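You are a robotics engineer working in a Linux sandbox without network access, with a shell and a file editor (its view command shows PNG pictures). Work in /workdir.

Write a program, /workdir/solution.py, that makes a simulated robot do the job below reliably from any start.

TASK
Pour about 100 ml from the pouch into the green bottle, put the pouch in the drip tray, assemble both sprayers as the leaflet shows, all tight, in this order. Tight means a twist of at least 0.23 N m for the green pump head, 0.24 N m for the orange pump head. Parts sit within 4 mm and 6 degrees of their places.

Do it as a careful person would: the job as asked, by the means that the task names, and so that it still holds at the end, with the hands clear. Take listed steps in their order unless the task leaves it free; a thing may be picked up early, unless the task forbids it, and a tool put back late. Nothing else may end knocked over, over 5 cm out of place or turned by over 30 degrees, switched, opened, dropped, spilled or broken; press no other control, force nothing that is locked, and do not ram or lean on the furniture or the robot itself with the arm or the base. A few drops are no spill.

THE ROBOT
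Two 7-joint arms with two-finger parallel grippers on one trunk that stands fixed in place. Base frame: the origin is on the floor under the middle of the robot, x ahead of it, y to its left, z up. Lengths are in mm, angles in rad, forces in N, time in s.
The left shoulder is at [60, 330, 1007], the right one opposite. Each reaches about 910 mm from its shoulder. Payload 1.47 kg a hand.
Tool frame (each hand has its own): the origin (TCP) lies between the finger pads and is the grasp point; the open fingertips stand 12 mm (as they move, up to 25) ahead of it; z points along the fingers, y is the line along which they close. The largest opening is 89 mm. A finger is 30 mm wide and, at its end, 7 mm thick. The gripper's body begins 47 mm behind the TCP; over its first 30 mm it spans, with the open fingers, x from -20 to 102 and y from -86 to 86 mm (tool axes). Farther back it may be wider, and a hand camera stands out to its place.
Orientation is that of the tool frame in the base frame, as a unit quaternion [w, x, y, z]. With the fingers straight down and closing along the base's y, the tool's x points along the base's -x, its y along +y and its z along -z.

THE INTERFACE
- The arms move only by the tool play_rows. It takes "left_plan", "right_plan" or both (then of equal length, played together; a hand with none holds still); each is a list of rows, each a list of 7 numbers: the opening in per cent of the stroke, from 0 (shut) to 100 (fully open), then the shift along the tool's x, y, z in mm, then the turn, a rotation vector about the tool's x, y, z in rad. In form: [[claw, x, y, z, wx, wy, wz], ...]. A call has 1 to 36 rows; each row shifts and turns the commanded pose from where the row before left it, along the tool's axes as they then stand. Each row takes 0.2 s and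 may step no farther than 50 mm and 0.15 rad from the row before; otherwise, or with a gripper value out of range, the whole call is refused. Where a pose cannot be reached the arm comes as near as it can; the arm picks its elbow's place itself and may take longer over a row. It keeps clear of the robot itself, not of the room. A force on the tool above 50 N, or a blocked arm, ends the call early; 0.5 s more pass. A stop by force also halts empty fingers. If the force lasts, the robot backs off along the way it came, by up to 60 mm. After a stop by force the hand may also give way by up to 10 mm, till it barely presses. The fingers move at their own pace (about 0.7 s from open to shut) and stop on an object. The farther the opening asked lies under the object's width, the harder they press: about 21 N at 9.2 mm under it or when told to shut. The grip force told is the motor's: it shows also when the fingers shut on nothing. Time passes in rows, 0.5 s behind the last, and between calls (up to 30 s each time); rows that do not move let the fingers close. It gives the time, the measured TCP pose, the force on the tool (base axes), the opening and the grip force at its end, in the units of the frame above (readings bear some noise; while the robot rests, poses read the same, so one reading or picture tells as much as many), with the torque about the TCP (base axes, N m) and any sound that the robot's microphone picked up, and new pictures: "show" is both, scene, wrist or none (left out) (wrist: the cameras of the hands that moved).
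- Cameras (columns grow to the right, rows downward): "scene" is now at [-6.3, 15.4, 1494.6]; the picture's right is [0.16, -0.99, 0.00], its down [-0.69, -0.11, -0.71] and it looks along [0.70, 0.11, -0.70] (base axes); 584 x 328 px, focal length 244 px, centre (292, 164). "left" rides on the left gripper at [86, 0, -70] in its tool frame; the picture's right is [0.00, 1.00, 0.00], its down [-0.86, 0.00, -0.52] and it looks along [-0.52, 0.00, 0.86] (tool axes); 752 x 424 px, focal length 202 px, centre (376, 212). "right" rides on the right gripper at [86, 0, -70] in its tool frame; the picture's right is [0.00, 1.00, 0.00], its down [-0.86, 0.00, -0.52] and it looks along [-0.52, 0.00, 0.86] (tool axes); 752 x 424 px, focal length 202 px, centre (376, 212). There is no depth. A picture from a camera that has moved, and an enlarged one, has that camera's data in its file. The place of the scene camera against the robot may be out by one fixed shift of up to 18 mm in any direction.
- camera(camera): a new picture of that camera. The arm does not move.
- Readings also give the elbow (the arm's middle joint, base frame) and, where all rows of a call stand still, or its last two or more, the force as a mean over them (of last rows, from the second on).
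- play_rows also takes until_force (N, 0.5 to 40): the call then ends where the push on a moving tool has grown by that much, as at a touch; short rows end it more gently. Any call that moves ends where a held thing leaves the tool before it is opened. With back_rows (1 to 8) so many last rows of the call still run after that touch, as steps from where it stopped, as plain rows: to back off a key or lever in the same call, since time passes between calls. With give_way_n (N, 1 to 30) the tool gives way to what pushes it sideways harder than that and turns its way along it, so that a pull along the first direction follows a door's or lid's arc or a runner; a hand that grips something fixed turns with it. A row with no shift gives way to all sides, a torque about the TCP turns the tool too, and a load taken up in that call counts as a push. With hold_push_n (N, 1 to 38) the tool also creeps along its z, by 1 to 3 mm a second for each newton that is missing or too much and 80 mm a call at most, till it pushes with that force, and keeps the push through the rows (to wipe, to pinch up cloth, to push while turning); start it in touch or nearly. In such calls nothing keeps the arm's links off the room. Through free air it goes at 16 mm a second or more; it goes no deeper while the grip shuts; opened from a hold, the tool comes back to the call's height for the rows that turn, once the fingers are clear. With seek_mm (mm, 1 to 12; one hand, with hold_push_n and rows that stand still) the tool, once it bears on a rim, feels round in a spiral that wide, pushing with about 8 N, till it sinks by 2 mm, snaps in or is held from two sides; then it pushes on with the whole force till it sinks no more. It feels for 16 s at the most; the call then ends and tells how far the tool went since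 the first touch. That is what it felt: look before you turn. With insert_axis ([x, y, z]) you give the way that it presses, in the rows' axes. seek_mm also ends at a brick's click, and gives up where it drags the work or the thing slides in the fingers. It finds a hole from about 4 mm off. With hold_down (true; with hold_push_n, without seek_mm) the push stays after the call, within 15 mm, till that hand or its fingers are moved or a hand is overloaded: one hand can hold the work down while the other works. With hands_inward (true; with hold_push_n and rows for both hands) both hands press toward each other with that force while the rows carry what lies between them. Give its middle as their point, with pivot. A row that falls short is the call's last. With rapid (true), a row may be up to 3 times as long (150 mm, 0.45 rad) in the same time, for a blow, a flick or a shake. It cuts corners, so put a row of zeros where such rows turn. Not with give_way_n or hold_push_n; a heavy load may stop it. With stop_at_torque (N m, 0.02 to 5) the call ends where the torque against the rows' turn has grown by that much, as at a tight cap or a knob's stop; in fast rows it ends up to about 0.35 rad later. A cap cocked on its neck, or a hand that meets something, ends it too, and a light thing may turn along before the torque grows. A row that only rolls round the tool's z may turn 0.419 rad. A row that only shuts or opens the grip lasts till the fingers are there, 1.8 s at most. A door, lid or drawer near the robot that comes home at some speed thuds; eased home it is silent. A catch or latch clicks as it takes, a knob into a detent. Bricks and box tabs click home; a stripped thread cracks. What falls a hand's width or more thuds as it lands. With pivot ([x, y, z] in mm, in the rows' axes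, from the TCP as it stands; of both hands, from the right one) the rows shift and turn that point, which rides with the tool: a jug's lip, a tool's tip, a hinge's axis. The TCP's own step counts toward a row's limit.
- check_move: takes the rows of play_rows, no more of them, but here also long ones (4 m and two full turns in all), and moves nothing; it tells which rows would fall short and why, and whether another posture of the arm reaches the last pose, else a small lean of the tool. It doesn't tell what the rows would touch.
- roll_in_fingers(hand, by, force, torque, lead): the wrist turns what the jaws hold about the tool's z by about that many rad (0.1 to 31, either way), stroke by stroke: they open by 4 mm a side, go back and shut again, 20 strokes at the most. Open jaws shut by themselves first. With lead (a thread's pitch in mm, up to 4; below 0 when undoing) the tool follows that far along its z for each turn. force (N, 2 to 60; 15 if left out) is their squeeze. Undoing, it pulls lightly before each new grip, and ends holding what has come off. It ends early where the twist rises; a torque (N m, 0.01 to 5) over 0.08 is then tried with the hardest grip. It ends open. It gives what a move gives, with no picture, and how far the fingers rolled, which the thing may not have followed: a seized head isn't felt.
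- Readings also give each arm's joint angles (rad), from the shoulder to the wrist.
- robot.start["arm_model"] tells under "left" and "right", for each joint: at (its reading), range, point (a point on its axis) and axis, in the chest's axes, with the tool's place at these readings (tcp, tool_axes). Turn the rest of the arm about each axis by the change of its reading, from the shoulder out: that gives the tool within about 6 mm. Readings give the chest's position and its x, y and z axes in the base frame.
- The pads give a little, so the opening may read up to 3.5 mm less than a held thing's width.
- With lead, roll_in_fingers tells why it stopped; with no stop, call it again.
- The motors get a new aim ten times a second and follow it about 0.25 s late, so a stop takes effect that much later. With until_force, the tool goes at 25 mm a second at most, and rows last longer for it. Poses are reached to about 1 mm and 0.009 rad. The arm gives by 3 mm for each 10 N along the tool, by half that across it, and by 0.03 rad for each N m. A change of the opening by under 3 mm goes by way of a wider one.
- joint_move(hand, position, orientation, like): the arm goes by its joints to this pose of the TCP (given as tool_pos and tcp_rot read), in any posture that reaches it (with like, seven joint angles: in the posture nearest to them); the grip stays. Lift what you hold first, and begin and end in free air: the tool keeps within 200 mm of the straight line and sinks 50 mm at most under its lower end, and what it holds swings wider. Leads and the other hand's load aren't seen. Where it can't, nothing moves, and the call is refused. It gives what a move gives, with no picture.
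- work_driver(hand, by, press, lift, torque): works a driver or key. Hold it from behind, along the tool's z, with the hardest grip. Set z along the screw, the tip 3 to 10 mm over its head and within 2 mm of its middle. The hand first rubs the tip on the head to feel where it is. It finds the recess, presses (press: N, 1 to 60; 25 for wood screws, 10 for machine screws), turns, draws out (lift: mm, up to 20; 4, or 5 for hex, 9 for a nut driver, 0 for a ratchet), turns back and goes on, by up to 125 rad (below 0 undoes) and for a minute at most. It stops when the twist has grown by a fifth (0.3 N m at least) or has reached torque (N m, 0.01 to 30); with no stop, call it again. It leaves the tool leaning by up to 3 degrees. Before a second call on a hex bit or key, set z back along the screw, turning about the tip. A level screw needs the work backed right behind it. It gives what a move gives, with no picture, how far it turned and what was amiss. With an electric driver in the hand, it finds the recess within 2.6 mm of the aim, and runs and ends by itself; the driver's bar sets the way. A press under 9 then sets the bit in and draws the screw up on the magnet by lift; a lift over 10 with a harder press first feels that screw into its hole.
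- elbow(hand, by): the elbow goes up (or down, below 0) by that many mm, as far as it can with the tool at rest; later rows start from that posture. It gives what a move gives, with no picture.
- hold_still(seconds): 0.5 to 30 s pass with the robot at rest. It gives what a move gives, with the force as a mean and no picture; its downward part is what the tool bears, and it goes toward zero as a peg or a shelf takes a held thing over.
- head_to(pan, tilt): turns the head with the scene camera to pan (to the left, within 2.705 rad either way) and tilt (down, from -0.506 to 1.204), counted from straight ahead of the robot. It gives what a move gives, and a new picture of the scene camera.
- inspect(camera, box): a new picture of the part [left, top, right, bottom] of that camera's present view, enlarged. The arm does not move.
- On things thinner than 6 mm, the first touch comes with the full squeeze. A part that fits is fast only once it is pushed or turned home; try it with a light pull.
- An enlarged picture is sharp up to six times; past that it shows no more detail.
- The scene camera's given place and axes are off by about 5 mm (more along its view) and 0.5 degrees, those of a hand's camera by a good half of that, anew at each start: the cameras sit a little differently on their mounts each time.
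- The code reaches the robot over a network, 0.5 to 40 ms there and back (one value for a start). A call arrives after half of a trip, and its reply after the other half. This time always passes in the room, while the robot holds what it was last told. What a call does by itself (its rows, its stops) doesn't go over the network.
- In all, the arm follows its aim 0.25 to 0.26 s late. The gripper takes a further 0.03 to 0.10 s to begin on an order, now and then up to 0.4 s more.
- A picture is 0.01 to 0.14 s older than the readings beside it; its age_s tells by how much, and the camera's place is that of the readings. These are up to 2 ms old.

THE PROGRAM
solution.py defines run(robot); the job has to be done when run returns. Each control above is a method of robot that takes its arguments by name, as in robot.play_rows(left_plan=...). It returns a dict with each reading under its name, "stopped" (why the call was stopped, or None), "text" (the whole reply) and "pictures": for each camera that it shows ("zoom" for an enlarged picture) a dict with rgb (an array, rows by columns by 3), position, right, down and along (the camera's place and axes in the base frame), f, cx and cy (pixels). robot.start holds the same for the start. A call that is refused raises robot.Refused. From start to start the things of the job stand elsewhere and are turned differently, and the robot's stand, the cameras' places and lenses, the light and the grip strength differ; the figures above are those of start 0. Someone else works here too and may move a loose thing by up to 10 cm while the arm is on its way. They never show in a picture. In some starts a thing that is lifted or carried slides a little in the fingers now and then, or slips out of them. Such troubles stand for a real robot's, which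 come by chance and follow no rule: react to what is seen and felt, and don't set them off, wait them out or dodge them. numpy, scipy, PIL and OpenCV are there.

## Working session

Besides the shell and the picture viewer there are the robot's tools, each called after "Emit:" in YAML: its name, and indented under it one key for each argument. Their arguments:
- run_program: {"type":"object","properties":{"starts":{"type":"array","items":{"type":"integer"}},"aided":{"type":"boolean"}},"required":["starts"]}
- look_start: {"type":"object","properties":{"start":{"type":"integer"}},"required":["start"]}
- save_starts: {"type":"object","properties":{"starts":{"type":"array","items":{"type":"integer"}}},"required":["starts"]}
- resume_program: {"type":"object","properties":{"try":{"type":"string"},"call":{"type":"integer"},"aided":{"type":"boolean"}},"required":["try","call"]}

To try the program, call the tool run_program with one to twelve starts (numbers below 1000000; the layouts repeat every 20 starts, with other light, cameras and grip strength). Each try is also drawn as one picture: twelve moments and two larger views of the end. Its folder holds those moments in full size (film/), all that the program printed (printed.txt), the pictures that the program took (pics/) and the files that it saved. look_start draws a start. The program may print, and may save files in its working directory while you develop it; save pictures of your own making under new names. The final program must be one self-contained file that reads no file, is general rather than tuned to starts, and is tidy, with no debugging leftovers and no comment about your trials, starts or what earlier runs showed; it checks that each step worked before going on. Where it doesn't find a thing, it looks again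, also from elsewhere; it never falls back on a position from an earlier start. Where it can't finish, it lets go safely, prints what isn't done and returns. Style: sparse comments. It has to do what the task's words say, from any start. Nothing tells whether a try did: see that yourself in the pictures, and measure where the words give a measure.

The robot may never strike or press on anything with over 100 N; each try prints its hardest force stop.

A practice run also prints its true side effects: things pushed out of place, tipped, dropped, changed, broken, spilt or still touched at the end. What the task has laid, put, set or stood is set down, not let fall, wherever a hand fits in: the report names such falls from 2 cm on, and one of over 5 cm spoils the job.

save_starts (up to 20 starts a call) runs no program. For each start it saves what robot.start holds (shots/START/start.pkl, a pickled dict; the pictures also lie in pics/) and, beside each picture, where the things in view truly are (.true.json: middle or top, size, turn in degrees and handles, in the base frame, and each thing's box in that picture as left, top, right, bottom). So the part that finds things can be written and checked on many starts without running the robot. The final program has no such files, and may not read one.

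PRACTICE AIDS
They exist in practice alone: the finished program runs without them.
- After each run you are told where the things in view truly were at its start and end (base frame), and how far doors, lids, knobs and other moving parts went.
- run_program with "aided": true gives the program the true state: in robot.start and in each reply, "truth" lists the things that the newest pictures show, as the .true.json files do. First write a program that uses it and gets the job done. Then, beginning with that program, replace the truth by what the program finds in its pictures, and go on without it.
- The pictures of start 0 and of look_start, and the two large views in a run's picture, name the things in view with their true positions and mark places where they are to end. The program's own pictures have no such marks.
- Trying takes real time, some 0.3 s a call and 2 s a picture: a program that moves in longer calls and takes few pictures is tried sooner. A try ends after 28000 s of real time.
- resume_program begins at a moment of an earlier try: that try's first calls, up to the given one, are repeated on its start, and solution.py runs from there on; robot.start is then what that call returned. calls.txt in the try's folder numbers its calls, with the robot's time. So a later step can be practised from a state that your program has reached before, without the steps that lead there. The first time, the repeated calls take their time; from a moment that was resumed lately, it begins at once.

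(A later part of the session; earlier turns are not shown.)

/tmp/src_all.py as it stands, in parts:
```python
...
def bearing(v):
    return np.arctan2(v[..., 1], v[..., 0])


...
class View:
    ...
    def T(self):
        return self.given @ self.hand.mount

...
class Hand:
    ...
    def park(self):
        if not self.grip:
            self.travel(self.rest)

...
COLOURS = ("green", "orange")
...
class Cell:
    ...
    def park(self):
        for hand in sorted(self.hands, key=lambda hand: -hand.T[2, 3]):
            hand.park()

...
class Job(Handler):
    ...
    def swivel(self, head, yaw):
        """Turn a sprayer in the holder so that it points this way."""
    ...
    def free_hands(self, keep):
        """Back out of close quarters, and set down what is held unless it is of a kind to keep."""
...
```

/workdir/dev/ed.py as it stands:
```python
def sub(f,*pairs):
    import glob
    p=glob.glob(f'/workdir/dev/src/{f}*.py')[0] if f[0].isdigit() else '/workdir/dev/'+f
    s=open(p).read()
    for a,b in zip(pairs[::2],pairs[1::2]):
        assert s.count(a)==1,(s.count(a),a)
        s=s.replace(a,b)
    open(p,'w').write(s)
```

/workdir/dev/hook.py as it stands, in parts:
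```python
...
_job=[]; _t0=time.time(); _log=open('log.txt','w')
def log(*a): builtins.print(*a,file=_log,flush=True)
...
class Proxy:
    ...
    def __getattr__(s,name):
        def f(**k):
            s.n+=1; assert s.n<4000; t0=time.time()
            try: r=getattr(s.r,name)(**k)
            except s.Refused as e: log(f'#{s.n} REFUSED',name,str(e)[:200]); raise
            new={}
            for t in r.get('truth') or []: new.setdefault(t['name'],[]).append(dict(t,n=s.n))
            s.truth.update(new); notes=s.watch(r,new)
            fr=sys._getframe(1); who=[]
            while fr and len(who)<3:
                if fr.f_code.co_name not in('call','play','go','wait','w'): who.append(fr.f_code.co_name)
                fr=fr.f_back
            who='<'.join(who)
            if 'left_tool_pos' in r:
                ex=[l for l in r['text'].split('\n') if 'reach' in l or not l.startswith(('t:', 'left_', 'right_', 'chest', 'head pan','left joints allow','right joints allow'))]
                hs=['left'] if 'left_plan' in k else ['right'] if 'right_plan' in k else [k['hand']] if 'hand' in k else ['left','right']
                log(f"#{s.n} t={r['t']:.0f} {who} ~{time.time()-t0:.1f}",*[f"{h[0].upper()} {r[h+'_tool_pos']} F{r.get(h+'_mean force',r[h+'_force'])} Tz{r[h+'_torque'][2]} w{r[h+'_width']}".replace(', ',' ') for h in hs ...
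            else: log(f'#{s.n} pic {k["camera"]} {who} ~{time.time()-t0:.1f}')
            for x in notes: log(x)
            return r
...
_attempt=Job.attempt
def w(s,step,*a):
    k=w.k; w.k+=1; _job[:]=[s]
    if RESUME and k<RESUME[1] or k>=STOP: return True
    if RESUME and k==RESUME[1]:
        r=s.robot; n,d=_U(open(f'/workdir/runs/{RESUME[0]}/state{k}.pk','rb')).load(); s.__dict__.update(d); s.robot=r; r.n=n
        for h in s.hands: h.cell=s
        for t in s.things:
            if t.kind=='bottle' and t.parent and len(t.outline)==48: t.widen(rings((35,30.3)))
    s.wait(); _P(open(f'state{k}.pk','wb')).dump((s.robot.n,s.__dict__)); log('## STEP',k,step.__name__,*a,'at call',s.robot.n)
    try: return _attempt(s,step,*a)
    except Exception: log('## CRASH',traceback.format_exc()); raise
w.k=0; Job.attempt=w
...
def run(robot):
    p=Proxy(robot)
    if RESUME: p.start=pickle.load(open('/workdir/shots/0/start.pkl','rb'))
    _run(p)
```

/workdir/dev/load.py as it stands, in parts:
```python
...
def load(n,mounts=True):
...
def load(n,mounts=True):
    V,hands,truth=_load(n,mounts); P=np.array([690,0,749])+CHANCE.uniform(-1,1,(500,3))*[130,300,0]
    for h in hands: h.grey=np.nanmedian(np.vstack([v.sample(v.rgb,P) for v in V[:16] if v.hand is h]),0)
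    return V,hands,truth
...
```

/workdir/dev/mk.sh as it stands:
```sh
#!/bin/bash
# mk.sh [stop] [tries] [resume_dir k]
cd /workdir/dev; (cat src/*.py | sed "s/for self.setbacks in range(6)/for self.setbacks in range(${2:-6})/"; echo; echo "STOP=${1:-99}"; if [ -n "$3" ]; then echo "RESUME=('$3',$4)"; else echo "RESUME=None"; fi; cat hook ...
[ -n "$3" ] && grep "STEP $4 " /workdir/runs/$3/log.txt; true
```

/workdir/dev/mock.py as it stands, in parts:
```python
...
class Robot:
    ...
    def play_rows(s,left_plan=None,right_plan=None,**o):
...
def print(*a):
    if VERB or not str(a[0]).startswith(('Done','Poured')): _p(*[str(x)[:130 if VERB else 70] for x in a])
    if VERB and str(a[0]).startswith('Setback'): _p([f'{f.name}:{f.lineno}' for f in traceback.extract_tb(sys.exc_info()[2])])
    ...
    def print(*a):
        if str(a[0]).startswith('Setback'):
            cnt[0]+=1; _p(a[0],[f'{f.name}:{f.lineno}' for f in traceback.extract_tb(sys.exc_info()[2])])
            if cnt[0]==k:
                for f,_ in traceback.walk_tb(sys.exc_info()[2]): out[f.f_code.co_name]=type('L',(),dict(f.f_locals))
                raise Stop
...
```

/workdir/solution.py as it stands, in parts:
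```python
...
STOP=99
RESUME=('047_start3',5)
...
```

```bash
cd /workdir; ls shots | tr '\n' ' '; python3 - <<E
import pickle,glob
for n in (1,21,2,22):
    try: print(n,pickle.load(open(f'shots/{n}/start.pkl','rb'))['left_tool_pos'])
    except Exception as e: print(n,e)
E
grep -h "^## " runs/047_start3/log.txt | cut -c1-120; ls runs | grep -E "start(21|22|1|2)$" | tr '\n' ' '; head -3 runs/*_start21/log.txt | cut -c1-200; cd /tmp; for n in 4 5 7 8 9 11 12 13 14 15 16 19; do [ -f mockall$n.txt ] && uniq -c mockall$n.txt | cut -c6-100; done
```

```text
0 1 10 11 12 13 14 15 16 17 18 19 2 3 4 5 6 7 8 9 1 [355.2, 164.7, 1212.6]
21 [Errno 2] No such file or directory: 'shots/21/start.pkl'
2 [356.2, 162.3, 1196.1]
22 [Errno 2] No such file or directory: 'shots/22/start.pkl'
## STEP 0 pour at call 1
## Poured 98 ml by the level and 104 ml by the weight. cpu 35 wall 886
## Done: pour into the green bottle. cpu 35 wall 905
## STEP 1 stow at call 236
## Done: put the pouch in the drip tray. cpu 37 wall 980
## STEP 2 site_holder at call 269
## Done: set out the holder. cpu 43 wall 1218
## STEP 3 fit_bottle green at call 413
## Done: fit the green sprayer's bottle. cpu 44 wall 1356
## STEP 4 fit_bottle orange at call 460
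## Done: fit the orange sprayer's bottle. cpu 46 wall 1479
## STEP 5 fit_tube green at call 535
## Setback: the green tube or its place is not to be seen. cpu 48 wall 1595
##   ['attempt:1994', 'fit_tube:1835', 'drop_in:1823', 'examine:1315']
## Setback: the green tube or its place is not to be seen. cpu 49 wall 1680
##   ['attempt:1994', 'fit_tube:1835', 'drop_in:1823', 'examine:1315']
## Setback: the green tube or its place is not to be seen. cpu 50 wall 1774
##   ['attempt:1994', 'fit_tube:1835', 'drop_in:1823', 'examine:1315']
## Not done: fit the green sprayer's tube, fit the orange sprayer's tube, fit the green sprayer's head, fit the orange s
004_start1 005_start1 006_start1 008_start1 011_start1 012_start1 013_start1 014_start1 015_start1 016_start1 017_start1 018_start1 019_start1 020_start1 021_start1 022_start1 023_start1 024_start1 025_start1 026_start1 027_start1 028_start1 029_start1 030_start1 031_start1 032_start1 033_start1 036_start1 039_start21 040_start21 040_start22 042_start21 042_start22 043_start21 048_start1 ==> runs/039_start21/log.txt <==
#1 t=3.5 joint l p[ 433.7  534.7 1159.3] F[0.  0.3 0.6] T[-0.03 -0.01 -0.02] w88.7 oF[0.8 0.3 0.3] oT[0.   0.03 0.03] 
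#2 t=7.0 joint r p[ 434.1 -534.6 1159.2] F[ 0.   0.3 -0.5] T[0.03 0.   0.04] w88.9 oF[ 0.4  0.9 -0.1] oT[-0.01 -0.01  0.01] 
#3 t=8.4 joint l p[ 572.6  560.3 1138.6] F[-1.1  0.1 -0.4] T[0.   0.04 0.03] w88.7 oF[ 0.2 -0.1  0.2] oT[-0.03  0.02 -0.02] 

==> runs/040_start21/log.txt <==
#1 t=3.5 joint l p[ 433.7  534.7 1159.3] F[0.  0.3 0.6] T[-0.03 -0.01 -0.02] w88.7 oF[0.8 0.3 0.3] oT[0.   0.03 0.03] 
#2 t=6.9 joint r p[ 433.8 -534.5 1159.4] F[-0.6 -1.1  0.6] T[-0.01  0.02 -0.02] w88.9 oF[-0.2  0.   0.8] oT[ 0.01  0.04 -0.01] 
#3 t=8.2 joint l p[ 572.   559.7 1138. ] F[ 0.7 -0.2 -0.8] T[-0.06 -0.01 -0.01] w88.7 oF[-0.2  0.9  0.2] oT[ 0.04 -0.02 -0.01] 

==> runs/042_start21/log.txt <==
#1 t=3.5 joint l p[ 434.3  535.  1158.6] F[0.  0.3 0.6] T[-0.03 -0.01 -0.02] w88.7 oF[0.7 0.3 0.3] oT[0.   0.03 0.03] 
#2 t=6.9 joint r p[ 434.4 -534.5 1159.3] F[ 0.   0.4 -0.5] T[0.03 0.   0.04] w88.9 oF[-0.1 -0.1  0.8] oT[ 0.02  0.04 -0.01] 
#3 t=8.2 joint l p[ 572.4  560.  1138.8] F[-1.2  0.  -0.2] T[0.01 0.03 0.03] w88.7 oF[ 0.2 -0.1  0.2] oT[-0.03  0.02 -0.02] 

==> runs/043_start21/log.txt <==
#1 t=3.5 joint l p[ 433.7  534.7 1159.3] F[0.  0.3 0.6] T[-0.03 -0.01 -0.02] w88.7 oF[0.8 0.3 0.3] oT[0.   0.03 0.03] 
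#2 t=7.0 joint r p[ 434.1 -534.6 1159.2] F[ 0.   0.3 -0.5] T[0.03 0.   0.04] w88.9 oF[ 0.4  0.9 -0.1] oT[-0.01 -0.01  0.01] 
#3 t=9.0 joint l p[ 616.1  423.2 1108.2] F[-1.2  0.  -0.2] T[0.01 0.03 0.03] w88.7 oF[ 0.2 -0.1  0.2] oT[-0.03  0.02 -0.02] 
```

```bash
cd /workdir/dev; cat > modes.py <<'E'
LIMIT=2900
MODES={0:'g',1:'g',3:'o',6:'g',17:'g',10:'o',8:'g hood',9:'o trigger',11:'g nozzle',15:'o head',16:'g tube',14:'o bottle'}
E
python3 - <<'E'
from ed import sub
sub('hook.py','''    if RESUME and k<RESUME[1] or k>=STOP: return True
''','''    if RESUME and k<RESUME[1] or k>=STOP or k not in _steps: return True
''','''    try: return _attempt(s,step,*a)
''','''    try:
        ok=_attempt(s,step,*a)
        if not ok and k>=9: log('## FAILED STEP',k); s.free_hands(keep=()); return True
        return ok
''','''    if RESUME: p.start=''','''    global _steps
    mode=next((m for n,m in MODES.items() if pickle.load(open(f'/workdir/shots/{n}/start.pkl','rb'))['left_tool_pos']==robot.start['left_tool_pos']),'all').split()
    p.drops=mode[1:]; log('## MODE',mode)
    _steps={'g':[2,3,7,9,10,11,15]+[5]*('tube' in mode),'o':[2,4,8,12,13,14,15]+[6]*('tube' in mode),'all':range(99),'dry':range(2,99)}[mode[0]]
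    if mode[0] in 'go':
        def line_up(s): s.swivel(s.parts['head',COLOURS[mode[0]=='o']],bearing(s.holder.T[:3,0])); s.park()
        Job.line_up=line_up
    if RESUME: p.start=''','''            s.n+=1; assert s.n<4000; t0=time.time()
''','''            s.n+=1; assert s.n<4000; t0=time.time(); assert t0-_t0<LIMIT,'wall limit'
''','''            new={}
''','''            for h in (_job[0].hands if _job and name=='joint_move' else ()):
                if h.load and h.name==k['hand'] and h.load.kind in s.drops:
                    s.drops.remove(h.load.kind); log('## FORCED DROP',h.load,r[h.name+'_tool_pos']); s.n+=2
                    s.r.play_rows(**{h.name+'_plan':[[min(100,h.width+30),0,0,0,0,0,0]]}); r=s.r.play_rows(**{h.name+'_plan':[[0]*7]})
            new={}
''')
E
sed -i 's/cat hook.py)/cat modes.py hook.py)/' mk.sh; ./mk.sh 99 3; cd /tmp; for n in 4 5 7 8 9 11 12 13 14 15 16 19; do [ -f mockall$n.txt ] && uniq -c mockall$n.txt | cut -c6-100; done
```

```text
 1 Setback: the left arm finds no way.
 1 == 4: calls 953 t 1737 pics 245 uns 0 cpu 39 orange hood>[ 575 -250] pouch>[ 635 -131] pouch
```

Emit:
run_program:
  starts: [0,1,3,6,17,10,8,9,11,15,16,14]
  aided: true

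```text
start 0: the program ran to its end; ended at 922 s after 618 calls; force stops 0; side effects: none; picture: runs/050_start0/film.png
truly, at the start (base frame, mm): pouch middle [588.0, 520.0, 869.0], turned 25.0 degrees; green bottle middle [690.0, 210.0, 824.0], turned -90.0 degrees; spray drip top [800.0, 300.0, 753.0], turned -90.0 degrees; bottle holder middle [735.0, 27.0, 768.0], turned -106.0 degrees; dip tube middle [710.0, -244.0, 848.0], turned -90.0 degrees; orange bottle middle [706.0, -376.0, 824.0], turned -141.0 degrees; dip tube middle [710.0, -296.0, 848.0], turned -90.0 degrees; green pump head middle [641.0, 292.0, 775.0], turned -62.0 degrees; green trigger lever middle [531.0, 266.0, 756.0], turned 94.0 degrees; green nozzle middle [697.0, 347.0, 757.0], turned -148.0 degrees; green sprayer hood middle [626.0, 217.0, 761.0], turned -68.0 degrees; orange pump head middle [606.0, -59.0, 775.0], turned -122.0 degrees; orange trigger lever middle [621.0, -267.0, 756.0], turned -94.0 degrees; orange nozzle middle [583.0, -153.0, 757.0], turned -100.0 degrees; orange sprayer hood middle [579.0, -385.0, 761.0], turned -35.0 degrees
truly, at the end (base frame, mm): pouch middle [588.0, 520.0, 869.0], turned 24.0 degrees; green bottle middle [578.0, 117.0, 832.0], turned 17.0 degrees; spray drip top [800.0, 300.0, 753.0], turned -90.0 degrees; bottle holder middle [576.0, 41.0, 768.0], turned -90.0 degrees; dip tube middle [710.0, -244.0, 848.0], turned -90.0 degrees; orange bottle middle [706.0, -376.0, 824.0], turned -141.0 degrees; dip tube middle [710.0, -296.0, 848.0], turned -90.0 degrees; green pump head middle [578.0, 117.0, 918.0], turned -90.0 degrees; green trigger lever middle [578.0, 87.0, 914.0], turned -1.0 degrees; green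 nozzle middle [578.0, 75.0, 936.0], turned 163.0 degrees; green sprayer hood middle [578.0, 125.0, 937.0], turned -90.0 degrees; orange pump head middle [558.0, -270.0, 775.0], turned -150.0 degrees; orange trigger lever middle [621.0, -267.0, 756.0], turned -94.0 degrees; orange nozzle middle [583.0, -153.0, 757.0], turned -100.0 degrees; orange sprayer hood middle [579.0, -385.0, 761.0], turned -35.0 degrees

start 1: the program ran to its end; ended at 1349 s after 946 calls; force stops 0; side effects: none; picture: runs/050_start1/film.png
truly, at the start (base frame, mm): pouch middle [698.0, 378.0, 874.0], turned 85.0 degrees; green bottle middle [775.0, 120.0, 824.0], turned -78.0 degrees; spray drip top [800.0, 300.0, 753.0], turned -90.0 degrees; bottle holder middle [653.0, 31.0, 768.0], turned -89.0 degrees; dip tube middle [710.0, -244.0, 848.0], turned -90.0 degrees; orange bottle middle [607.0, -307.0, 824.0], turned 68.0 degrees; dip tube middle [710.0, -296.0, 848.0], turned -90.0 degrees; green pump head middle [571.0, 539.0, 757.0], turned -166.0 degrees; green trigger lever middle [507.0, 71.0, 747.0], turned -95.0 degrees; green nozzle middle [694.0, 270.0, 757.0], turned 97.0 degrees; green sprayer hood middle [581.0, 254.0, 761.0], turned -105.0 degrees; orange pump head middle [641.0, -392.0, 775.0], turned 97.0 degrees; orange trigger lever middle [498.0, 221.0, 747.0], turned 93.0 degrees; orange nozzle middle [577.0, -57.0, 757.0], turned -18.0 degrees; orange sprayer hood middle [499.0, -306.0, 752.0], turned -87.0 degrees
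truly, at the end (base frame, mm): pouch middle [698.0, 378.0, 874.0], turned 85.0 degrees; green bottle middle [626.0, 35.0, 832.0], turned -8.0 degrees; spray drip top [800.0, 300.0, 753.0], turned -90.0 degrees; bottle holder middle [606.0, -38.0, 768.0], turned -105.0 degrees; dip tube middle [710.0, -244.0, 848.0], turned -90.0 degrees; orange bottle middle [607.0, -307.0, 824.0], turned 68.0 degrees; dip tube middle [710.0, -296.0, 848.0], turned -90.0 degrees; green pump head middle [626.0, 34.0, 918.0], turned -104.0 degrees; green trigger lever middle [619.0, 5.0, 914.0], turned 164.0 degrees; green nozzle middle [616.0, -7.0, 936.0], turned -14.0 degrees; green sprayer hood middle [628.0, 42.0, 937.0], turned -104.0 degrees; orange pump head middle [641.0, -392.0, 775.0], turned 97.0 degrees; orange trigger lever middle [498.0, 221.0, 747.0], turned 93.0 degrees; orange nozzle middle [558.0, -230.0, 757.0], turned 79.0 degrees; orange sprayer hood middle [499.0, -306.0, 752.0], turned -87.0 degrees
Setback: the holder is not where it was.

start 3: the program ran to its end; ended at 1209 s after 846 calls; force stops 0; side effects: none; picture: runs/050_start3/film.png
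truly, at the start (base frame, mm): pouch middle [700.0, 364.0, 874.0], turned -82.0 degrees; green bottle middle [575.0, 358.0, 824.0], turned 174.0 degrees; spray drip top [815.0, 302.0, 753.0], turned -91.0 degrees; bottle holder middle [702.0, 33.0, 768.0], turned -91.0 degrees; dip tube middle [718.0, -241.0, 848.0], turned -91.0 degrees; orange bottle middle [669.0, -166.0, 824.0], turned 125.0 degrees; dip tube middle [717.0, -293.0, 848.0], turned -91.0 degrees; green pump head middle [567.0, 208.0, 775.0], turned 45.0 degrees; green trigger lever middle [813.0, 120.0, 756.0], turned 156.0 degrees; green nozzle middle [638.0, 352.0, 757.0], turned 25.0 degrees; green sprayer hood middle [514.0, 108.0, 758.0], turned 25.0 degrees; orange pump head middle [563.0, 30.0, 775.0], turned -73.0 degrees; orange trigger lever middle [796.0, 33.0, 756.0], turned 43.0 degrees; orange nozzle middle [574.0, -25.0, 757.0], turned -105.0 degrees; orange sprayer hood middle [537.0, -379.0, 761.0], turned 62.0 degrees
truly, at the end (base frame, mm): pouch middle [700.0, 364.0, 874.0], turned -82.0 degrees; green bottle middle [575.0, 358.0, 824.0], turned 174.0 degrees; spray drip top [815.0, 302.0, 753.0], turned -91.0 degrees; bottle holder middle [606.0, -21.0, 768.0], turned -105.0 degrees; dip tube middle [718.0, -241.0, 848.0], turned -91.0 degrees; orange bottle middle [586.0, -92.0, 832.0], turned 178.0 degrees; dip tube middle [717.0, -293.0, 848.0], turned -91.0 degrees; green pump head middle [567.0, 208.0, 775.0], turned 45.0 degrees; green trigger lever middle [813.0, 120.0, 756.0], turned 161.0 degrees; green nozzle middle [638.0, 352.0, 757.0], turned 25.0 degrees; green sprayer hood middle [513.0, 108.0, 758.0], turned 26.0 degrees; orange pump head middle [586.0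, -93.0, 918.0], turned -105.0 degrees; orange trigger lever middle [578.0, -122.0, 914.0], turned -4.0 degrees; orange nozzle middle [575.0, -134.0, 936.0], turned 173.0 degrees; orange sprayer hood middle [588.0, -85.0, 937.0], turned -105.0 degrees
Setback: the orange trigger slipped out of the fingers.
Setback: the orange trigger does not go in.

start 6: the program ran to its end; ended at 1207 s after 855 calls; force stops 0; side effects: none; picture: runs/050_start6/film.png
truly, at the start (base frame, mm): pouch middle [697.0, 390.0, 874.0], turned -91.0 degrees; green bottle middle [533.0, 216.0, 824.0], turned -116.0 degrees; spray drip top [789.0, 215.0, 753.0], turned 89.0 degrees; bottle holder middle [689.0, -23.0, 768.0], turned -90.0 degrees; dip tube middle [709.0, -297.0, 848.0], turned -90.0 degrees; orange bottle middle [731.0, -436.0, 824.0], turned -24.0 degrees; dip tube middle [709.0, -349.0, 848.0], turned -90.0 degrees; green pump head middle [504.0, -13.0, 771.0], turned 16.0 degrees; green trigger lever middle [791.0, -39.0, 756.0], turned -75.0 degrees; green nozzle middle [550.0, 447.0, 748.0], turned 26.0 degrees; green sprayer hood middle [596.0, 45.0, 761.0], turned 81.0 degrees; orange pump head middle [680.0, -207.0, 775.0], turned -116.0 degrees; orange trigger lever middle [807.0, -265.0, 756.0], turned 120.0 degrees; orange nozzle middle [669.0, -426.0, 757.0], turned -76.0 degrees; orange sprayer hood middle [543.0, -469.0, 760.0], turned 140.0 degrees
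truly, at the end (base frame, mm): pouch middle [697.0, 390.0, 874.0], turned -91.0 degrees; green bottle middle [607.0, 72.0, 832.0], turned -54.0 degrees; spray drip top [789.0, 215.0, 753.0], turned 89.0 degrees; bottle holder middle [607.0, -2.0, 768.0], turned -90.0 degrees; dip tube middle [709.0, -297.0, 848.0], turned -90.0 degrees; orange bottle middle [731.0, -436.0, 824.0], turned -24.0 degrees; dip tube middle [709.0, -349.0, 848.0], turned -90.0 degrees; green pump head middle [607.0, 71.0, 918.0], turned -90.0 degrees; green trigger lever middle [607.0, 41.0, 914.0], turned 165.0 degrees; green nozzle middle [607.0, 29.0, 936.0], turned -5.0 degrees; green sprayer hood middle [607.0, 79.0, 937.0], turned -89.0 degrees; orange pump head middle [680.0, -207.0, 775.0], turned -116.0 degrees; orange trigger lever middle [559.0, -363.0, 756.0], turned 120.0 degrees; orange nozzle middle [669.0, -426.0, 757.0], turned -76.0 degrees; orange sprayer hood middle [543.0, -471.0, 759.0], turned 141.0 degrees
Setback: the green bottle does not go in.

start 17: the program ran to its end; ended at 1411 s after 923 calls; force stops 0; side effects: none; picture: runs/050_start17/film.png
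truly, at the start (base frame, mm): pouch middle [685.0, 240.0, 874.0], turned 90.0 degrees; green bottle middle [576.0, 22.0, 824.0], turned -20.0 degrees; spray drip top [800.0, 200.0, 753.0], turned -90.0 degrees; bottle holder middle [746.0, -123.0, 768.0], turned 31.0 degrees; dip tube middle [710.0, -344.0, 848.0], turned -90.0 degrees; orange bottle middle [739.0, -282.0, 824.0], turned 88.0 degrees; dip tube middle [710.0, -396.0, 848.0], turned -90.0 degrees; green pump head middle [550.0, 91.0, 775.0], turned 89.0 degrees; green trigger lever middle [591.0, 313.0, 756.0], turned 4.0 degrees; green nozzle middle [490.0, -34.0, 749.0], turned -111.0 degrees; green sprayer hood middle [537.0, 364.0, 761.0], turned 37.0 degrees; orange pump head middle [634.0, -321.0, 775.0], turned -161.0 degrees; orange trigger lever middle [536.0, -90.0, 756.0], turned 167.0 degrees; orange nozzle middle [542.0, -377.0, 757.0], turned 9.0 degrees; orange sprayer hood middle [535.0, -234.0, 761.0], turned -126.0 degrees
truly, at the end (base frame, mm): pouch middle [685.0, 240.0, 874.0], turned 90.0 degrees; green bottle middle [626.0, -28.0, 832.0], turned -81.0 degrees; spray drip top [800.0, 200.0, 753.0], turned -90.0 degrees; bottle holder middle [606.0, 43.0, 768.0], turned 105.0 degrees; dip tube middle [710.0, -344.0, 848.0], turned -90.0 degrees; orange bottle middle [739.0, -282.0, 824.0], turned 88.0 degrees; dip tube middle [710.0, -396.0, 848.0], turned -90.0 degrees; green pump head middle [626.0, -27.0, 918.0], turned 104.0 degrees; green trigger lever middle [618.0, 2.0, 914.0], turned -124.0 degrees; green nozzle middle [615.0, 14.0, 936.0], turned -164.0 degrees; green sprayer hood middle [628.0, -35.0, 937.0], turned 104.0 degrees; orange pump head middle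 [634.0, -321.0, 775.0], turned -161.0 degrees; orange trigger lever middle [634.0, -209.0, 756.0], turned -180.0 degrees; orange nozzle middle [542.0, -377.0, 757.0], turned 9.0 degrees; orange sprayer hood middle [535.0, -234.0, 761.0], turned -126.0 degrees
Setback: the green bottle has been moved.
Setback: the green nozzle is not where it was.

start 10: the program ran to its end; ended at 1476 s after 948 calls; force stops 1, the hardest at 50 N; side effects: spray orange trigger on the floor; spray orange pump is still touched; spray orange nozzle is still touched; picture: runs/050_start10/film.png
truly, at the start (base frame, mm): pouch middle [568.0, 97.0, 874.0], turned -174.0 degrees; green bottle middle [788.0, 14.0, 824.0], turned -4.0 degrees; spray drip top [800.0, 250.0, 753.0], turned -90.0 degrees; bottle holder middle [690.0, -20.0, 768.0], turned -90.0 degrees; dip tube middle [710.0, -294.0, 848.0], turned -90.0 degrees; orange bottle middle [653.0, -550.0, 766.0], turned -180.0 degrees; dip tube middle [710.0, -346.0, 848.0], turned -90.0 degrees; green pump head middle [605.0, -36.0, 775.0], turned -61.0 degrees; green trigger lever middle [520.0, -181.0, 756.0], turned -106.0 degrees; green sprayer hood middle [651.0, 412.0, 761.0], turned -129.0 degrees; orange pump head middle [619.0, -375.0, 775.0], turned 161.0 degrees; orange trigger lever middle [524.0, 24.0, 756.0], turned 28.0 degrees; orange nozzle middle [620.0, -272.0, 757.0], turned 48.0 degrees; orange sprayer hood middle [774.0, -363.0, 761.0], turned 86.0 degrees
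truly, at the end (base frame, mm): pouch middle [605.0, 265.0, 874.0], turned -150.0 degrees; green bottle middle [788.0, 14.0, 824.0], turned -4.0 degrees; spray drip top [800.0, 250.0, 753.0], turned -90.0 degrees; bottle holder middle [607.0, -19.0, 768.0], turned -105.0 degrees; dip tube middle [710.0, -294.0, 848.0], turned -90.0 degrees; orange bottle middle [629.0, 74.0, 813.0], turned 152.0 degrees; dip tube middle [710.0, -346.0, 848.0], turned -90.0 degrees; green pump head middle [586.0, -245.0, 775.0], turned -107.0 degrees; green trigger lever middle [567.0, -290.0, 756.0], turned 114.0 degrees; green nozzle middle [782.0, 77.0, 757.0], turned 53.0 degrees; green sprayer hood middle [651.0, 412.0, 761.0], turned -129.0 degrees; orange pump head middle [671.0, 149.0, 813.0], turned 32.0 degrees; orange trigger lever middle [558.0, -188.0, 7.0], turned -131.0 degrees; orange nozzle middle [681.0, 165.0, 855.0], turned -97.0 degrees; orange sprayer hood middle [561.0, -417.0, 761.0], turned 88.0 degrees; drip tray middle [800.0, 250.0, 755.0], turned -90.0 degrees
Setback: the green head slipped out of the fingers.
Setback: the orange trigger is not to be seen in the fingers.
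Setback: the orange trigger is not to be seen in the fingers.
Setback: the orange trigger is not to be seen in the fingers.
Setback: the orange head is not where it was.
Setback: the orange head is not where it was.
Setback: the orange head is not where it was.
Setback: the orange head is not where it was.
Setback: the orange head is not where it was.
Setback: the orange head is not where it was.

start 8: the program ran to its end; ended at 1157 s after 803 calls; force stops 0; side effects: none; picture: runs/050_start8/film.png
truly, at the start (base frame, mm): pouch middle [675.0, 318.0, 874.0], turned -79.0 degrees; green bottle middle [730.0, -3.0, 824.0], turned 82.0 degrees; spray drip top [800.0, 200.0, 753.0], turned -90.0 degrees; bottle holder middle [685.0, -158.0, 768.0], turned -1.0 degrees; dip tube middle [710.0, -344.0, 848.0], turned -90.0 degrees; orange bottle middle [794.0, -283.0, 824.0], turned 70.0 degrees; dip tube middle [710.0, -396.0, 848.0], turned -90.0 degrees; green pump head middle [697.0, 192.0, 775.0], turned 95.0 degrees; green trigger lever middle [529.0, 268.0, 756.0], turned 175.0 degrees; green sprayer hood middle [524.0, 356.0, 761.0], turned -134.0 degrees; orange pump head middle [594.0, -319.0, 775.0], turned 158.0 degrees; orange trigger lever middle [492.0, -169.0, 747.0], turned 92.0 degrees; orange nozzle middle [509.0, -233.0, 748.0], turned 77.0 degrees; orange sprayer hood middle [578.0, -248.0, 761.0], turned -22.0 degrees
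truly, at the end (base frame, mm): pouch middle [675.0, 318.0, 874.0], turned -79.0 degrees; green bottle middle [592.0, 34.0, 832.0], turned 90.0 degrees; spray drip top [800.0, 200.0, 753.0], turned -90.0 degrees; bottle holder middle [592.0, -41.0, 768.0], turned -90.0 degrees; dip tube middle [710.0, -344.0, 848.0], turned -90.0 degrees; orange bottle middle [794.0, -283.0, 824.0], turned 70.0 degrees; dip tube middle [710.0, -396.0, 848.0], turned -90.0 degrees; green pump head middle [592.0, 34.0, 918.0], turned -89.0 degrees; green trigger lever middle [592.0, 4.0, 914.0], turned 4.0 degrees; green nozzle middle [592.0, -12.0, 934.0], turned -63.0 degrees; green sprayer hood middle [592.0, 42.0, 937.0], turned -89.0 degrees; orange pump head middle [594.0, -319.0, 775.0], turned 158.0 degrees; orange trigger lever middle [492.0, -169.0, 747.0], turned 92.0 degrees; orange nozzle middle [572.0, -408.0, 757.0], turned 44.0 degrees; orange sprayer hood middle [578.0, -248.0, 761.0], turned -22.0 degrees
Setback: the green hood slipped out of the fingers.

start 9: the program crashed; ended at 1697 s after 1140 calls; force stops 0; side effects: spray orange hood is still touched; picture: runs/050_start9/film.png
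truly, at the start (base frame, mm): pouch middle [661.0, 316.0, 874.0], turned -93.0 degrees; green bottle middle [694.0, 208.0, 824.0], turned -90.0 degrees; bottle holder middle [814.0, -60.0, 768.0], turned 94.0 degrees; dip tube middle [715.0, -246.0, 848.0], turned -90.0 degrees; orange bottle middle [656.0, -367.0, 824.0], turned -25.0 degrees; dip tube middle [715.0, -298.0, 848.0], turned -90.0 degrees; green pump head middle [537.0, 253.0, 775.0], turned 44.0 degrees; green trigger lever middle [615.0, -188.0, 756.0], turned -133.0 degrees; green nozzle middle [666.0, 26.0, 757.0], turned 2.0 degrees; green sprayer hood middle [683.0, 135.0, 761.0], turned -100.0 degrees; orange pump head middle [695.0, -39.0, 775.0], turned 109.0 degrees; orange trigger lever middle [592.0, 17.0, 756.0], turned -88.0 degrees; orange nozzle middle [510.0, -139.0, 748.0], turned -168.0 degrees; orange sprayer hood middle [535.0, -226.0, 761.0], turned -16.0 degrees
truly, at the end (base frame, mm): pouch middle [661.0, 316.0, 874.0], turned -93.0 degrees; green bottle middle [694.0, 208.0, 824.0], turned -90.0 degrees; spray drip top [800.0, 259.0, 753.0], turned 76.0 degrees; bottle holder middle [592.0, 16.0, 768.0], turned 90.0 degrees; dip tube middle [715.0, -246.0, 848.0], turned -90.0 degrees; orange bottle middle [593.0, 91.0, 832.0], turned -2.0 degrees; dip tube middle [715.0, -298.0, 848.0], turned -90.0 degrees; green pump head middle [537.0, 253.0, 775.0], turned 44.0 degrees; green trigger lever middle [615.0, -188.0, 756.0], turned -133.0 degrees; green nozzle middle [666.0, 26.0, 757.0], turned 2.0 degrees; green sprayer hood middle [564.0, 371.0, 761.0], turned -150.0 degrees; orange pump head middle [594.0, 92.0, 918.0], turned 10.0 degrees; orange trigger lever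 middle [623.0, 97.0, 914.0], turned -90.0 degrees; orange nozzle middle [636.0, 100.0, 935.0], turned -75.0 degrees; orange sprayer hood middle [584.0, 85.0, 963.0], turned 8.0 degrees; sprayer board middle [694.0, 28.0, 744.0], turned -90.0 degrees
Setback: the orange trigger slipped out of the fingers.
Setback: the orange head has been moved.
Setback: the right arm fell short.
Setback: the orange hood does not go in.
Traceback (most recent call last):
  File "solution.py", line 2271, in run
    _run(p)
    ~~~~^^^
  File "solution.py", line 2135, in run
    while steps and job.attempt(*steps[0][1:]):
                    ~~~~~~~~~~~^^^^^^^^^^^^^^^
  File "solution.py", line 2255, in w
    ok=_attempt(s,step,*a)
  File "solution.py", line 2113, in attempt
    step(*arguments)
    ~~~~^^^^^^^^^^^^
  File "solution.py", line 2078, in snap_on
    goal, way = self.insert(hand, head, planned)
                ~~~~~~~~~~~^^^^^^^^^^^^^^^^^^^^^
  File "solution.py", line 1921, in insert
    hand.settle(shifted(aim, -(seat.rim + 6) * way), 0.5)
    ~~~~~~~~~~~^^^^^^^^^^^^^^^^^^^^^^^^^^^^^^^^^^^^^^^^^^
  File "solution.py", line 911, in settle
    self.play(shifted(self.aim, 0.6 * (at(T) - at(self.T))))
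    ~~~~~~~~~^^^^^^^^^^^^^^^^^^^^^^^^^^^^^^^^^^^^^^^^^^^^^^^
  File "solution.py", line 892, in play
    reply = self.cell.call("play_rows", **{f"{self.name}_plan": self.rows(part)}, **options)
  File "solution.py", line 1147, in call
    reply = getattr(self.robot, control)(**arguments)
  File "solution.py", line 2163, in f
    s.n+=1; assert s.n<4000; t0=time.time(); assert t0-_t0<LIMIT,'wall limit'
                                                    ^^^^^^^^^^^^
AssertionError: wall limit

start 11: the program ran to its end; ended at 1343 s after 910 calls; force stops 0; side effects: none; picture: runs/050_start11/film.png
truly, at the start (base frame, mm): pouch middle [625.0, 321.0, 874.0], turned 176.0 degrees; green bottle middle [570.0, 152.0, 824.0], turned 50.0 degrees; spray drip top [800.0, 200.0, 753.0], turned -90.0 degrees; bottle holder middle [731.0, -52.0, 768.0], turned -90.0 degrees; dip tube middle [710.0, -344.0, 848.0], turned -90.0 degrees; orange bottle middle [590.0, -438.0, 824.0], turned 146.0 degrees; dip tube middle [710.0, -396.0, 848.0], turned -90.0 degrees; green pump head middle [543.0, 73.0, 775.0], turned -11.0 degrees; green trigger lever middle [616.0, -21.0, 756.0], turned -103.0 degrees; green nozzle middle [673.0, 257.0, 757.0], turned -79.0 degrees; green sprayer hood middle [690.0, 405.0, 752.0], turned 3.0 degrees; orange pump head middle [545.0, -239.0, 775.0], turned 63.0 degrees; orange trigger lever middle [630.0, -118.0, 756.0], turned 29.0 degrees; orange sprayer hood middle [509.0, -318.0, 758.0], turned -142.0 degrees
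truly, at the end (base frame, mm): pouch middle [625.0, 321.0, 874.0], turned 176.0 degrees; green bottle middle [578.0, 39.0, 832.0], turned 129.0 degrees; spray drip top [800.0, 200.0, 753.0], turned -90.0 degrees; bottle holder middle [577.0, -37.0, 768.0], turned -91.0 degrees; dip tube middle [710.0, -344.0, 848.0], turned -90.0 degrees; orange bottle middle [590.0, -438.0, 824.0], turned 146.0 degrees; dip tube middle [710.0, -396.0, 848.0], turned -90.0 degrees; green pump head middle [578.0, 38.0, 918.0], turned -90.0 degrees; green trigger lever middle [578.0, 8.0, 914.0], turned 175.0 degrees; green nozzle middle [579.0, -5.0, 936.0], turned -173.0 degrees; green sprayer hood middle [578.0, 46.0, 937.0], turned -90.0 degrees; orange pump head middle [545.0, -239.0, 775.0], turned 62.0 degrees; orange trigger lever middle [607.0, -269.0, 756.0], turned 1.0 degrees; orange nozzle middle [779.0, -437.0, 757.0], turned 174.0 degrees; orange sprayer hood middle [509.0, -318.0, 758.0], turned -142.0 degrees
Setback: the green nozzle slipped out of the fingers.
Setback: the green hood has been moved.

start 15: the program ran to its end; ended at 497 s after 312 calls; force stops 0; side effects: none; picture: runs/050_start15/film.png
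truly, at the start (base frame, mm): pouch middle [730.0, 452.0, 874.0], turned 88.0 degrees; green bottle middle [697.0, 182.0, 824.0], turned 94.0 degrees; spray drip top [850.0, 300.0, 753.0], turned -90.0 degrees; bottle holder middle [718.0, 75.0, 768.0], turned -9.0 degrees; dip tube middle [760.0, -244.0, 848.0], turned -90.0 degrees; orange bottle middle [672.0, -330.0, 824.0], turned -52.0 degrees; dip tube middle [760.0, -296.0, 848.0], turned -90.0 degrees; green pump head middle [674.0, -41.0, 775.0], turned -58.0 degrees; green trigger lever middle [558.0, 113.0, 747.0], turned 77.0 degrees; green nozzle middle [654.0, 331.0, 757.0], turned 167.0 degrees; green sprayer hood middle [661.0, 495.0, 756.0], turned 120.0 degrees; orange pump head middle [588.0, -386.0, 775.0], turned 93.0 degrees; orange trigger lever middle [591.0, -242.0, 756.0], turned -118.0 degrees; orange sprayer hood middle [663.0, -415.0, 760.0], turned 130.0 degrees
truly, at the end (base frame, mm): pouch middle [730.0, 452.0, 874.0], turned 88.0 degrees; green bottle middle [697.0, 182.0, 824.0], turned 94.0 degrees; spray drip top [850.0, 300.0, 753.0], turned -90.0 degrees; bottle holder middle [718.0, 75.0, 768.0], turned -9.0 degrees; dip tube middle [760.0, -244.0, 848.0], turned -90.0 degrees; orange bottle middle [672.0, -330.0, 824.0], turned -52.0 degrees; dip tube middle [760.0, -296.0, 848.0], turned -90.0 degrees; green pump head middle [655.0, -226.0, 775.0], turned 31.0 degrees; green trigger lever middle [558.0, 113.0, 747.0], turned 77.0 degrees; green nozzle middle [654.0, 331.0, 757.0], turned 167.0 degrees; green sprayer hood middle [661.0, 495.0, 756.0], turned 120.0 degrees; orange pump head middle [588.0, -386.0, 775.0], turned 93.0 degrees; orange trigger lever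 middle [591.0, -242.0, 756.0], turned -118.0 degrees; orange sprayer hood middle [663.0, -415.0, 760.0], turned 130.0 degrees
Setback: the green head slipped out of the fingers.
Setback: the holder has been moved.
Setback: no hand can bring the green trigger to its place.
Not done: set out the holder, fit the green sprayer's bottle, fit the orange sprayer's bottle, fit t

start 16: the program ran to its end; ended at 1438 s after 966 calls; force stops 0; side effects: none; picture: runs/050_start16/film.png
truly, at the start (base frame, mm): pouch middle [685.0, 340.0, 874.0], turned 90.0 degrees; green bottle middle [576.0, 310.0, 824.0], turned -94.0 degrees; spray drip top [800.0, 300.0, 753.0], turned -90.0 degrees; bottle holder middle [690.0, 30.0, 768.0], turned -90.0 degrees; dip tube middle [710.0, -244.0, 848.0], turned -90.0 degrees; orange bottle middle [788.0, 39.0, 824.0], turned 8.0 degrees; dip tube middle [710.0, -296.0, 848.0], turned -90.0 degrees; green pump head middle [556.0, 166.0, 775.0], turned 93.0 degrees; green trigger lever middle [513.0, 96.0, 753.0], turned 122.0 degrees; green sprayer hood middle [612.0, 425.0, 761.0], turned -159.0 degrees; orange pump head middle [637.0, -363.0, 775.0], turned 50.0 degrees; orange trigger lever middle [618.0, 145.0, 756.0], turned -91.0 degrees; orange nozzle middle [590.0, 37.0, 757.0], turned -177.0 degrees; orange sprayer hood middle [551.0, -385.0, 761.0], turned 145.0 degrees
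truly, at the end (base frame, mm): pouch middle [685.0, 340.0, 874.0], turned 90.0 degrees; green bottle middle [578.0, -1.0, 832.0], turned -147.0 degrees; spray drip top [800.0, 300.0, 753.0], turned -90.0 degrees; bottle holder middle [578.0, -77.0, 768.0], turned -90.0 degrees; dip tube middle [718.0, -170.0, 759.0], turned -111.0 degrees; orange bottle middle [788.0, 39.0, 824.0], turned 8.0 degrees; dip tube middle [578.0, -1.0, 844.0], turned -141.0 degrees; green pump head middle [578.0, -2.0, 918.0], turned -89.0 degrees; green trigger lever middle [578.0, -32.0, 914.0], turned -180.0 degrees; green nozzle middle [579.0, -44.0, 936.0], turned 1.0 degrees; green sprayer hood middle [578.0, 6.0, 937.0], turned -90.0 degrees; orange pump head middle [637.0, -363.0, 775.0], turned 50.0 degrees; orange trigger lever middle [618.0, 145.0, 756.0], turned -91.0 degrees; orange nozzle middle [695.0, 173.0, 757.0], turned 157.0 degrees; orange sprayer hood middle [551.0, -385.0, 761.0], turned 145.0 degrees
Setback: the holder does not stand where it should.
Setback: the green tube slipped out of the fingers.

start 14: the program crashed; ended at 1807 s after 1229 calls; force stops 0; side effects: none; picture: runs/050_start14/film.png
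truly, at the start (base frame, mm): pouch middle [685.0, 340.0, 874.0], turned 90.0 degrees; green bottle middle [636.0, 141.0, 824.0], turned 5.0 degrees; spray drip top [800.0, 300.0, 753.0], turned -90.0 degrees; bottle holder middle [799.0, 31.0, 768.0], turned -91.0 degrees; dip tube middle [710.0, -244.0, 848.0], turned -90.0 degrees; orange bottle middle [644.0, -389.0, 824.0], turned 14.0 degrees; dip tube middle [710.0, -296.0, 848.0], turned -90.0 degrees; green pump head middle [528.0, 284.0, 775.0], turned 156.0 degrees; green trigger lever middle [595.0, 43.0, 756.0], turned -150.0 degrees; green nozzle middle [624.0, 403.0, 757.0], turned -65.0 degrees; green sprayer hood middle [550.0, 203.0, 761.0], turned -28.0 degrees; orange pump head middle [619.0, -314.0, 775.0], turned 163.0 degrees; orange trigger lever middle [513.0, 72.0, 753.0], turned 122.0 degrees; orange nozzle middle [547.0, -302.0, 757.0], turned 15.0 degrees; orange sprayer hood middle [621.0, -232.0, 761.0], turned 127.0 degrees
truly, at the end (base frame, mm): pouch middle [685.0, 340.0, 874.0], turned 90.0 degrees; green bottle middle [636.0, 141.0, 824.0], turned 5.0 degrees; spray drip top [800.0, 300.0, 753.0], turned -90.0 degrees; bottle holder middle [608.0, -39.0, 768.0], turned -105.0 degrees; dip tube middle [710.0, -244.0, 848.0], turned -90.0 degrees; orange bottle middle [588.0, -110.0, 832.0], turned 140.0 degrees; dip tube middle [710.0, -296.0, 848.0], turned -90.0 degrees; green pump head middle [528.0, 284.0, 775.0], turned 156.0 degrees; green trigger lever middle [557.0, 370.0, 756.0], turned -120.0 degrees; green nozzle middle [624.0, 403.0, 757.0], turned -65.0 degrees; green sprayer hood middle [550.0, 203.0, 761.0], turned -28.0 degrees; orange pump head middle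 [587.0, -111.0, 918.0], turned -158.0 degrees; orange trigger lever middle [559.0, 68.0, 756.0], turned -90.0 degrees; orange nozzle middle [548.0, -127.0, 935.0], turned -35.0 degrees; orange sprayer hood middle [575.0, -251.0, 761.0], turned 134.0 degrees
Setback: the orange bottle has been moved.
Setback: the orange bottle slipped out of the fingers.
Setback: the fingers missed the orange trigger.
Setback: the orange trigger does not go in.
Setback: the orange trigger does not go in.
Traceback (most recent call last):
  File "solution.py", line 2271, in run
    _run(p)
    ~~~~^^^
  File "solution.py", line 2135, in run
    while steps and job.attempt(*steps[0][1:]):
                    ~~~~~~~~~~~^^^^^^^^^^^^^^^
  File "solution.py", line 2255, in w
    ok=_attempt(s,step,*a)
  File "solution.py", line 2113, in attempt
    step(*arguments)
    ~~~~^^^^^^^^^^^^
  File "solution.py", line 2074, in snap_on
    hand = self.take(part, use)
  File "solution.py", line 1682, in take
    self.pick(hand, grip, thing)
    ~~~~~~~~~^^^^^^^^^^^^^^^^^^^
  File "solution.py", line 1563, in pick
    self.seize(hand, grip, thing, lifting(thing))
    ~~~~~~~~~~^^^^^^^^^^^^^^^^^^^^^^^^^^^^^^^^^^^
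  File "solution.py", line 1542, in seize
    hand.jaws(grip.opening)
    ~~~~~~~~~^^^^^^^^^^^^^^
  File "solution.py", line 919, in jaws
    return self.play(self.aim)
           ~~~~~~~~~^^^^^^^^^^
  File "solution.py", line 892, in play
    reply = self.cell.call("play_rows", **{f"{self.name}_plan": self.rows(part)}, **options)
  File "solution.py", line 1147, in call
    reply = getattr(self.robot, control)(**arguments)
  File "solution.py", line 2163, in f
    s.n+=1; assert s.n<4000; t0=time.time(); assert t0-_t0<LIMIT,'wall limit'
                                                    ^^^^^^^^^^^^
AssertionError: wall limit
```

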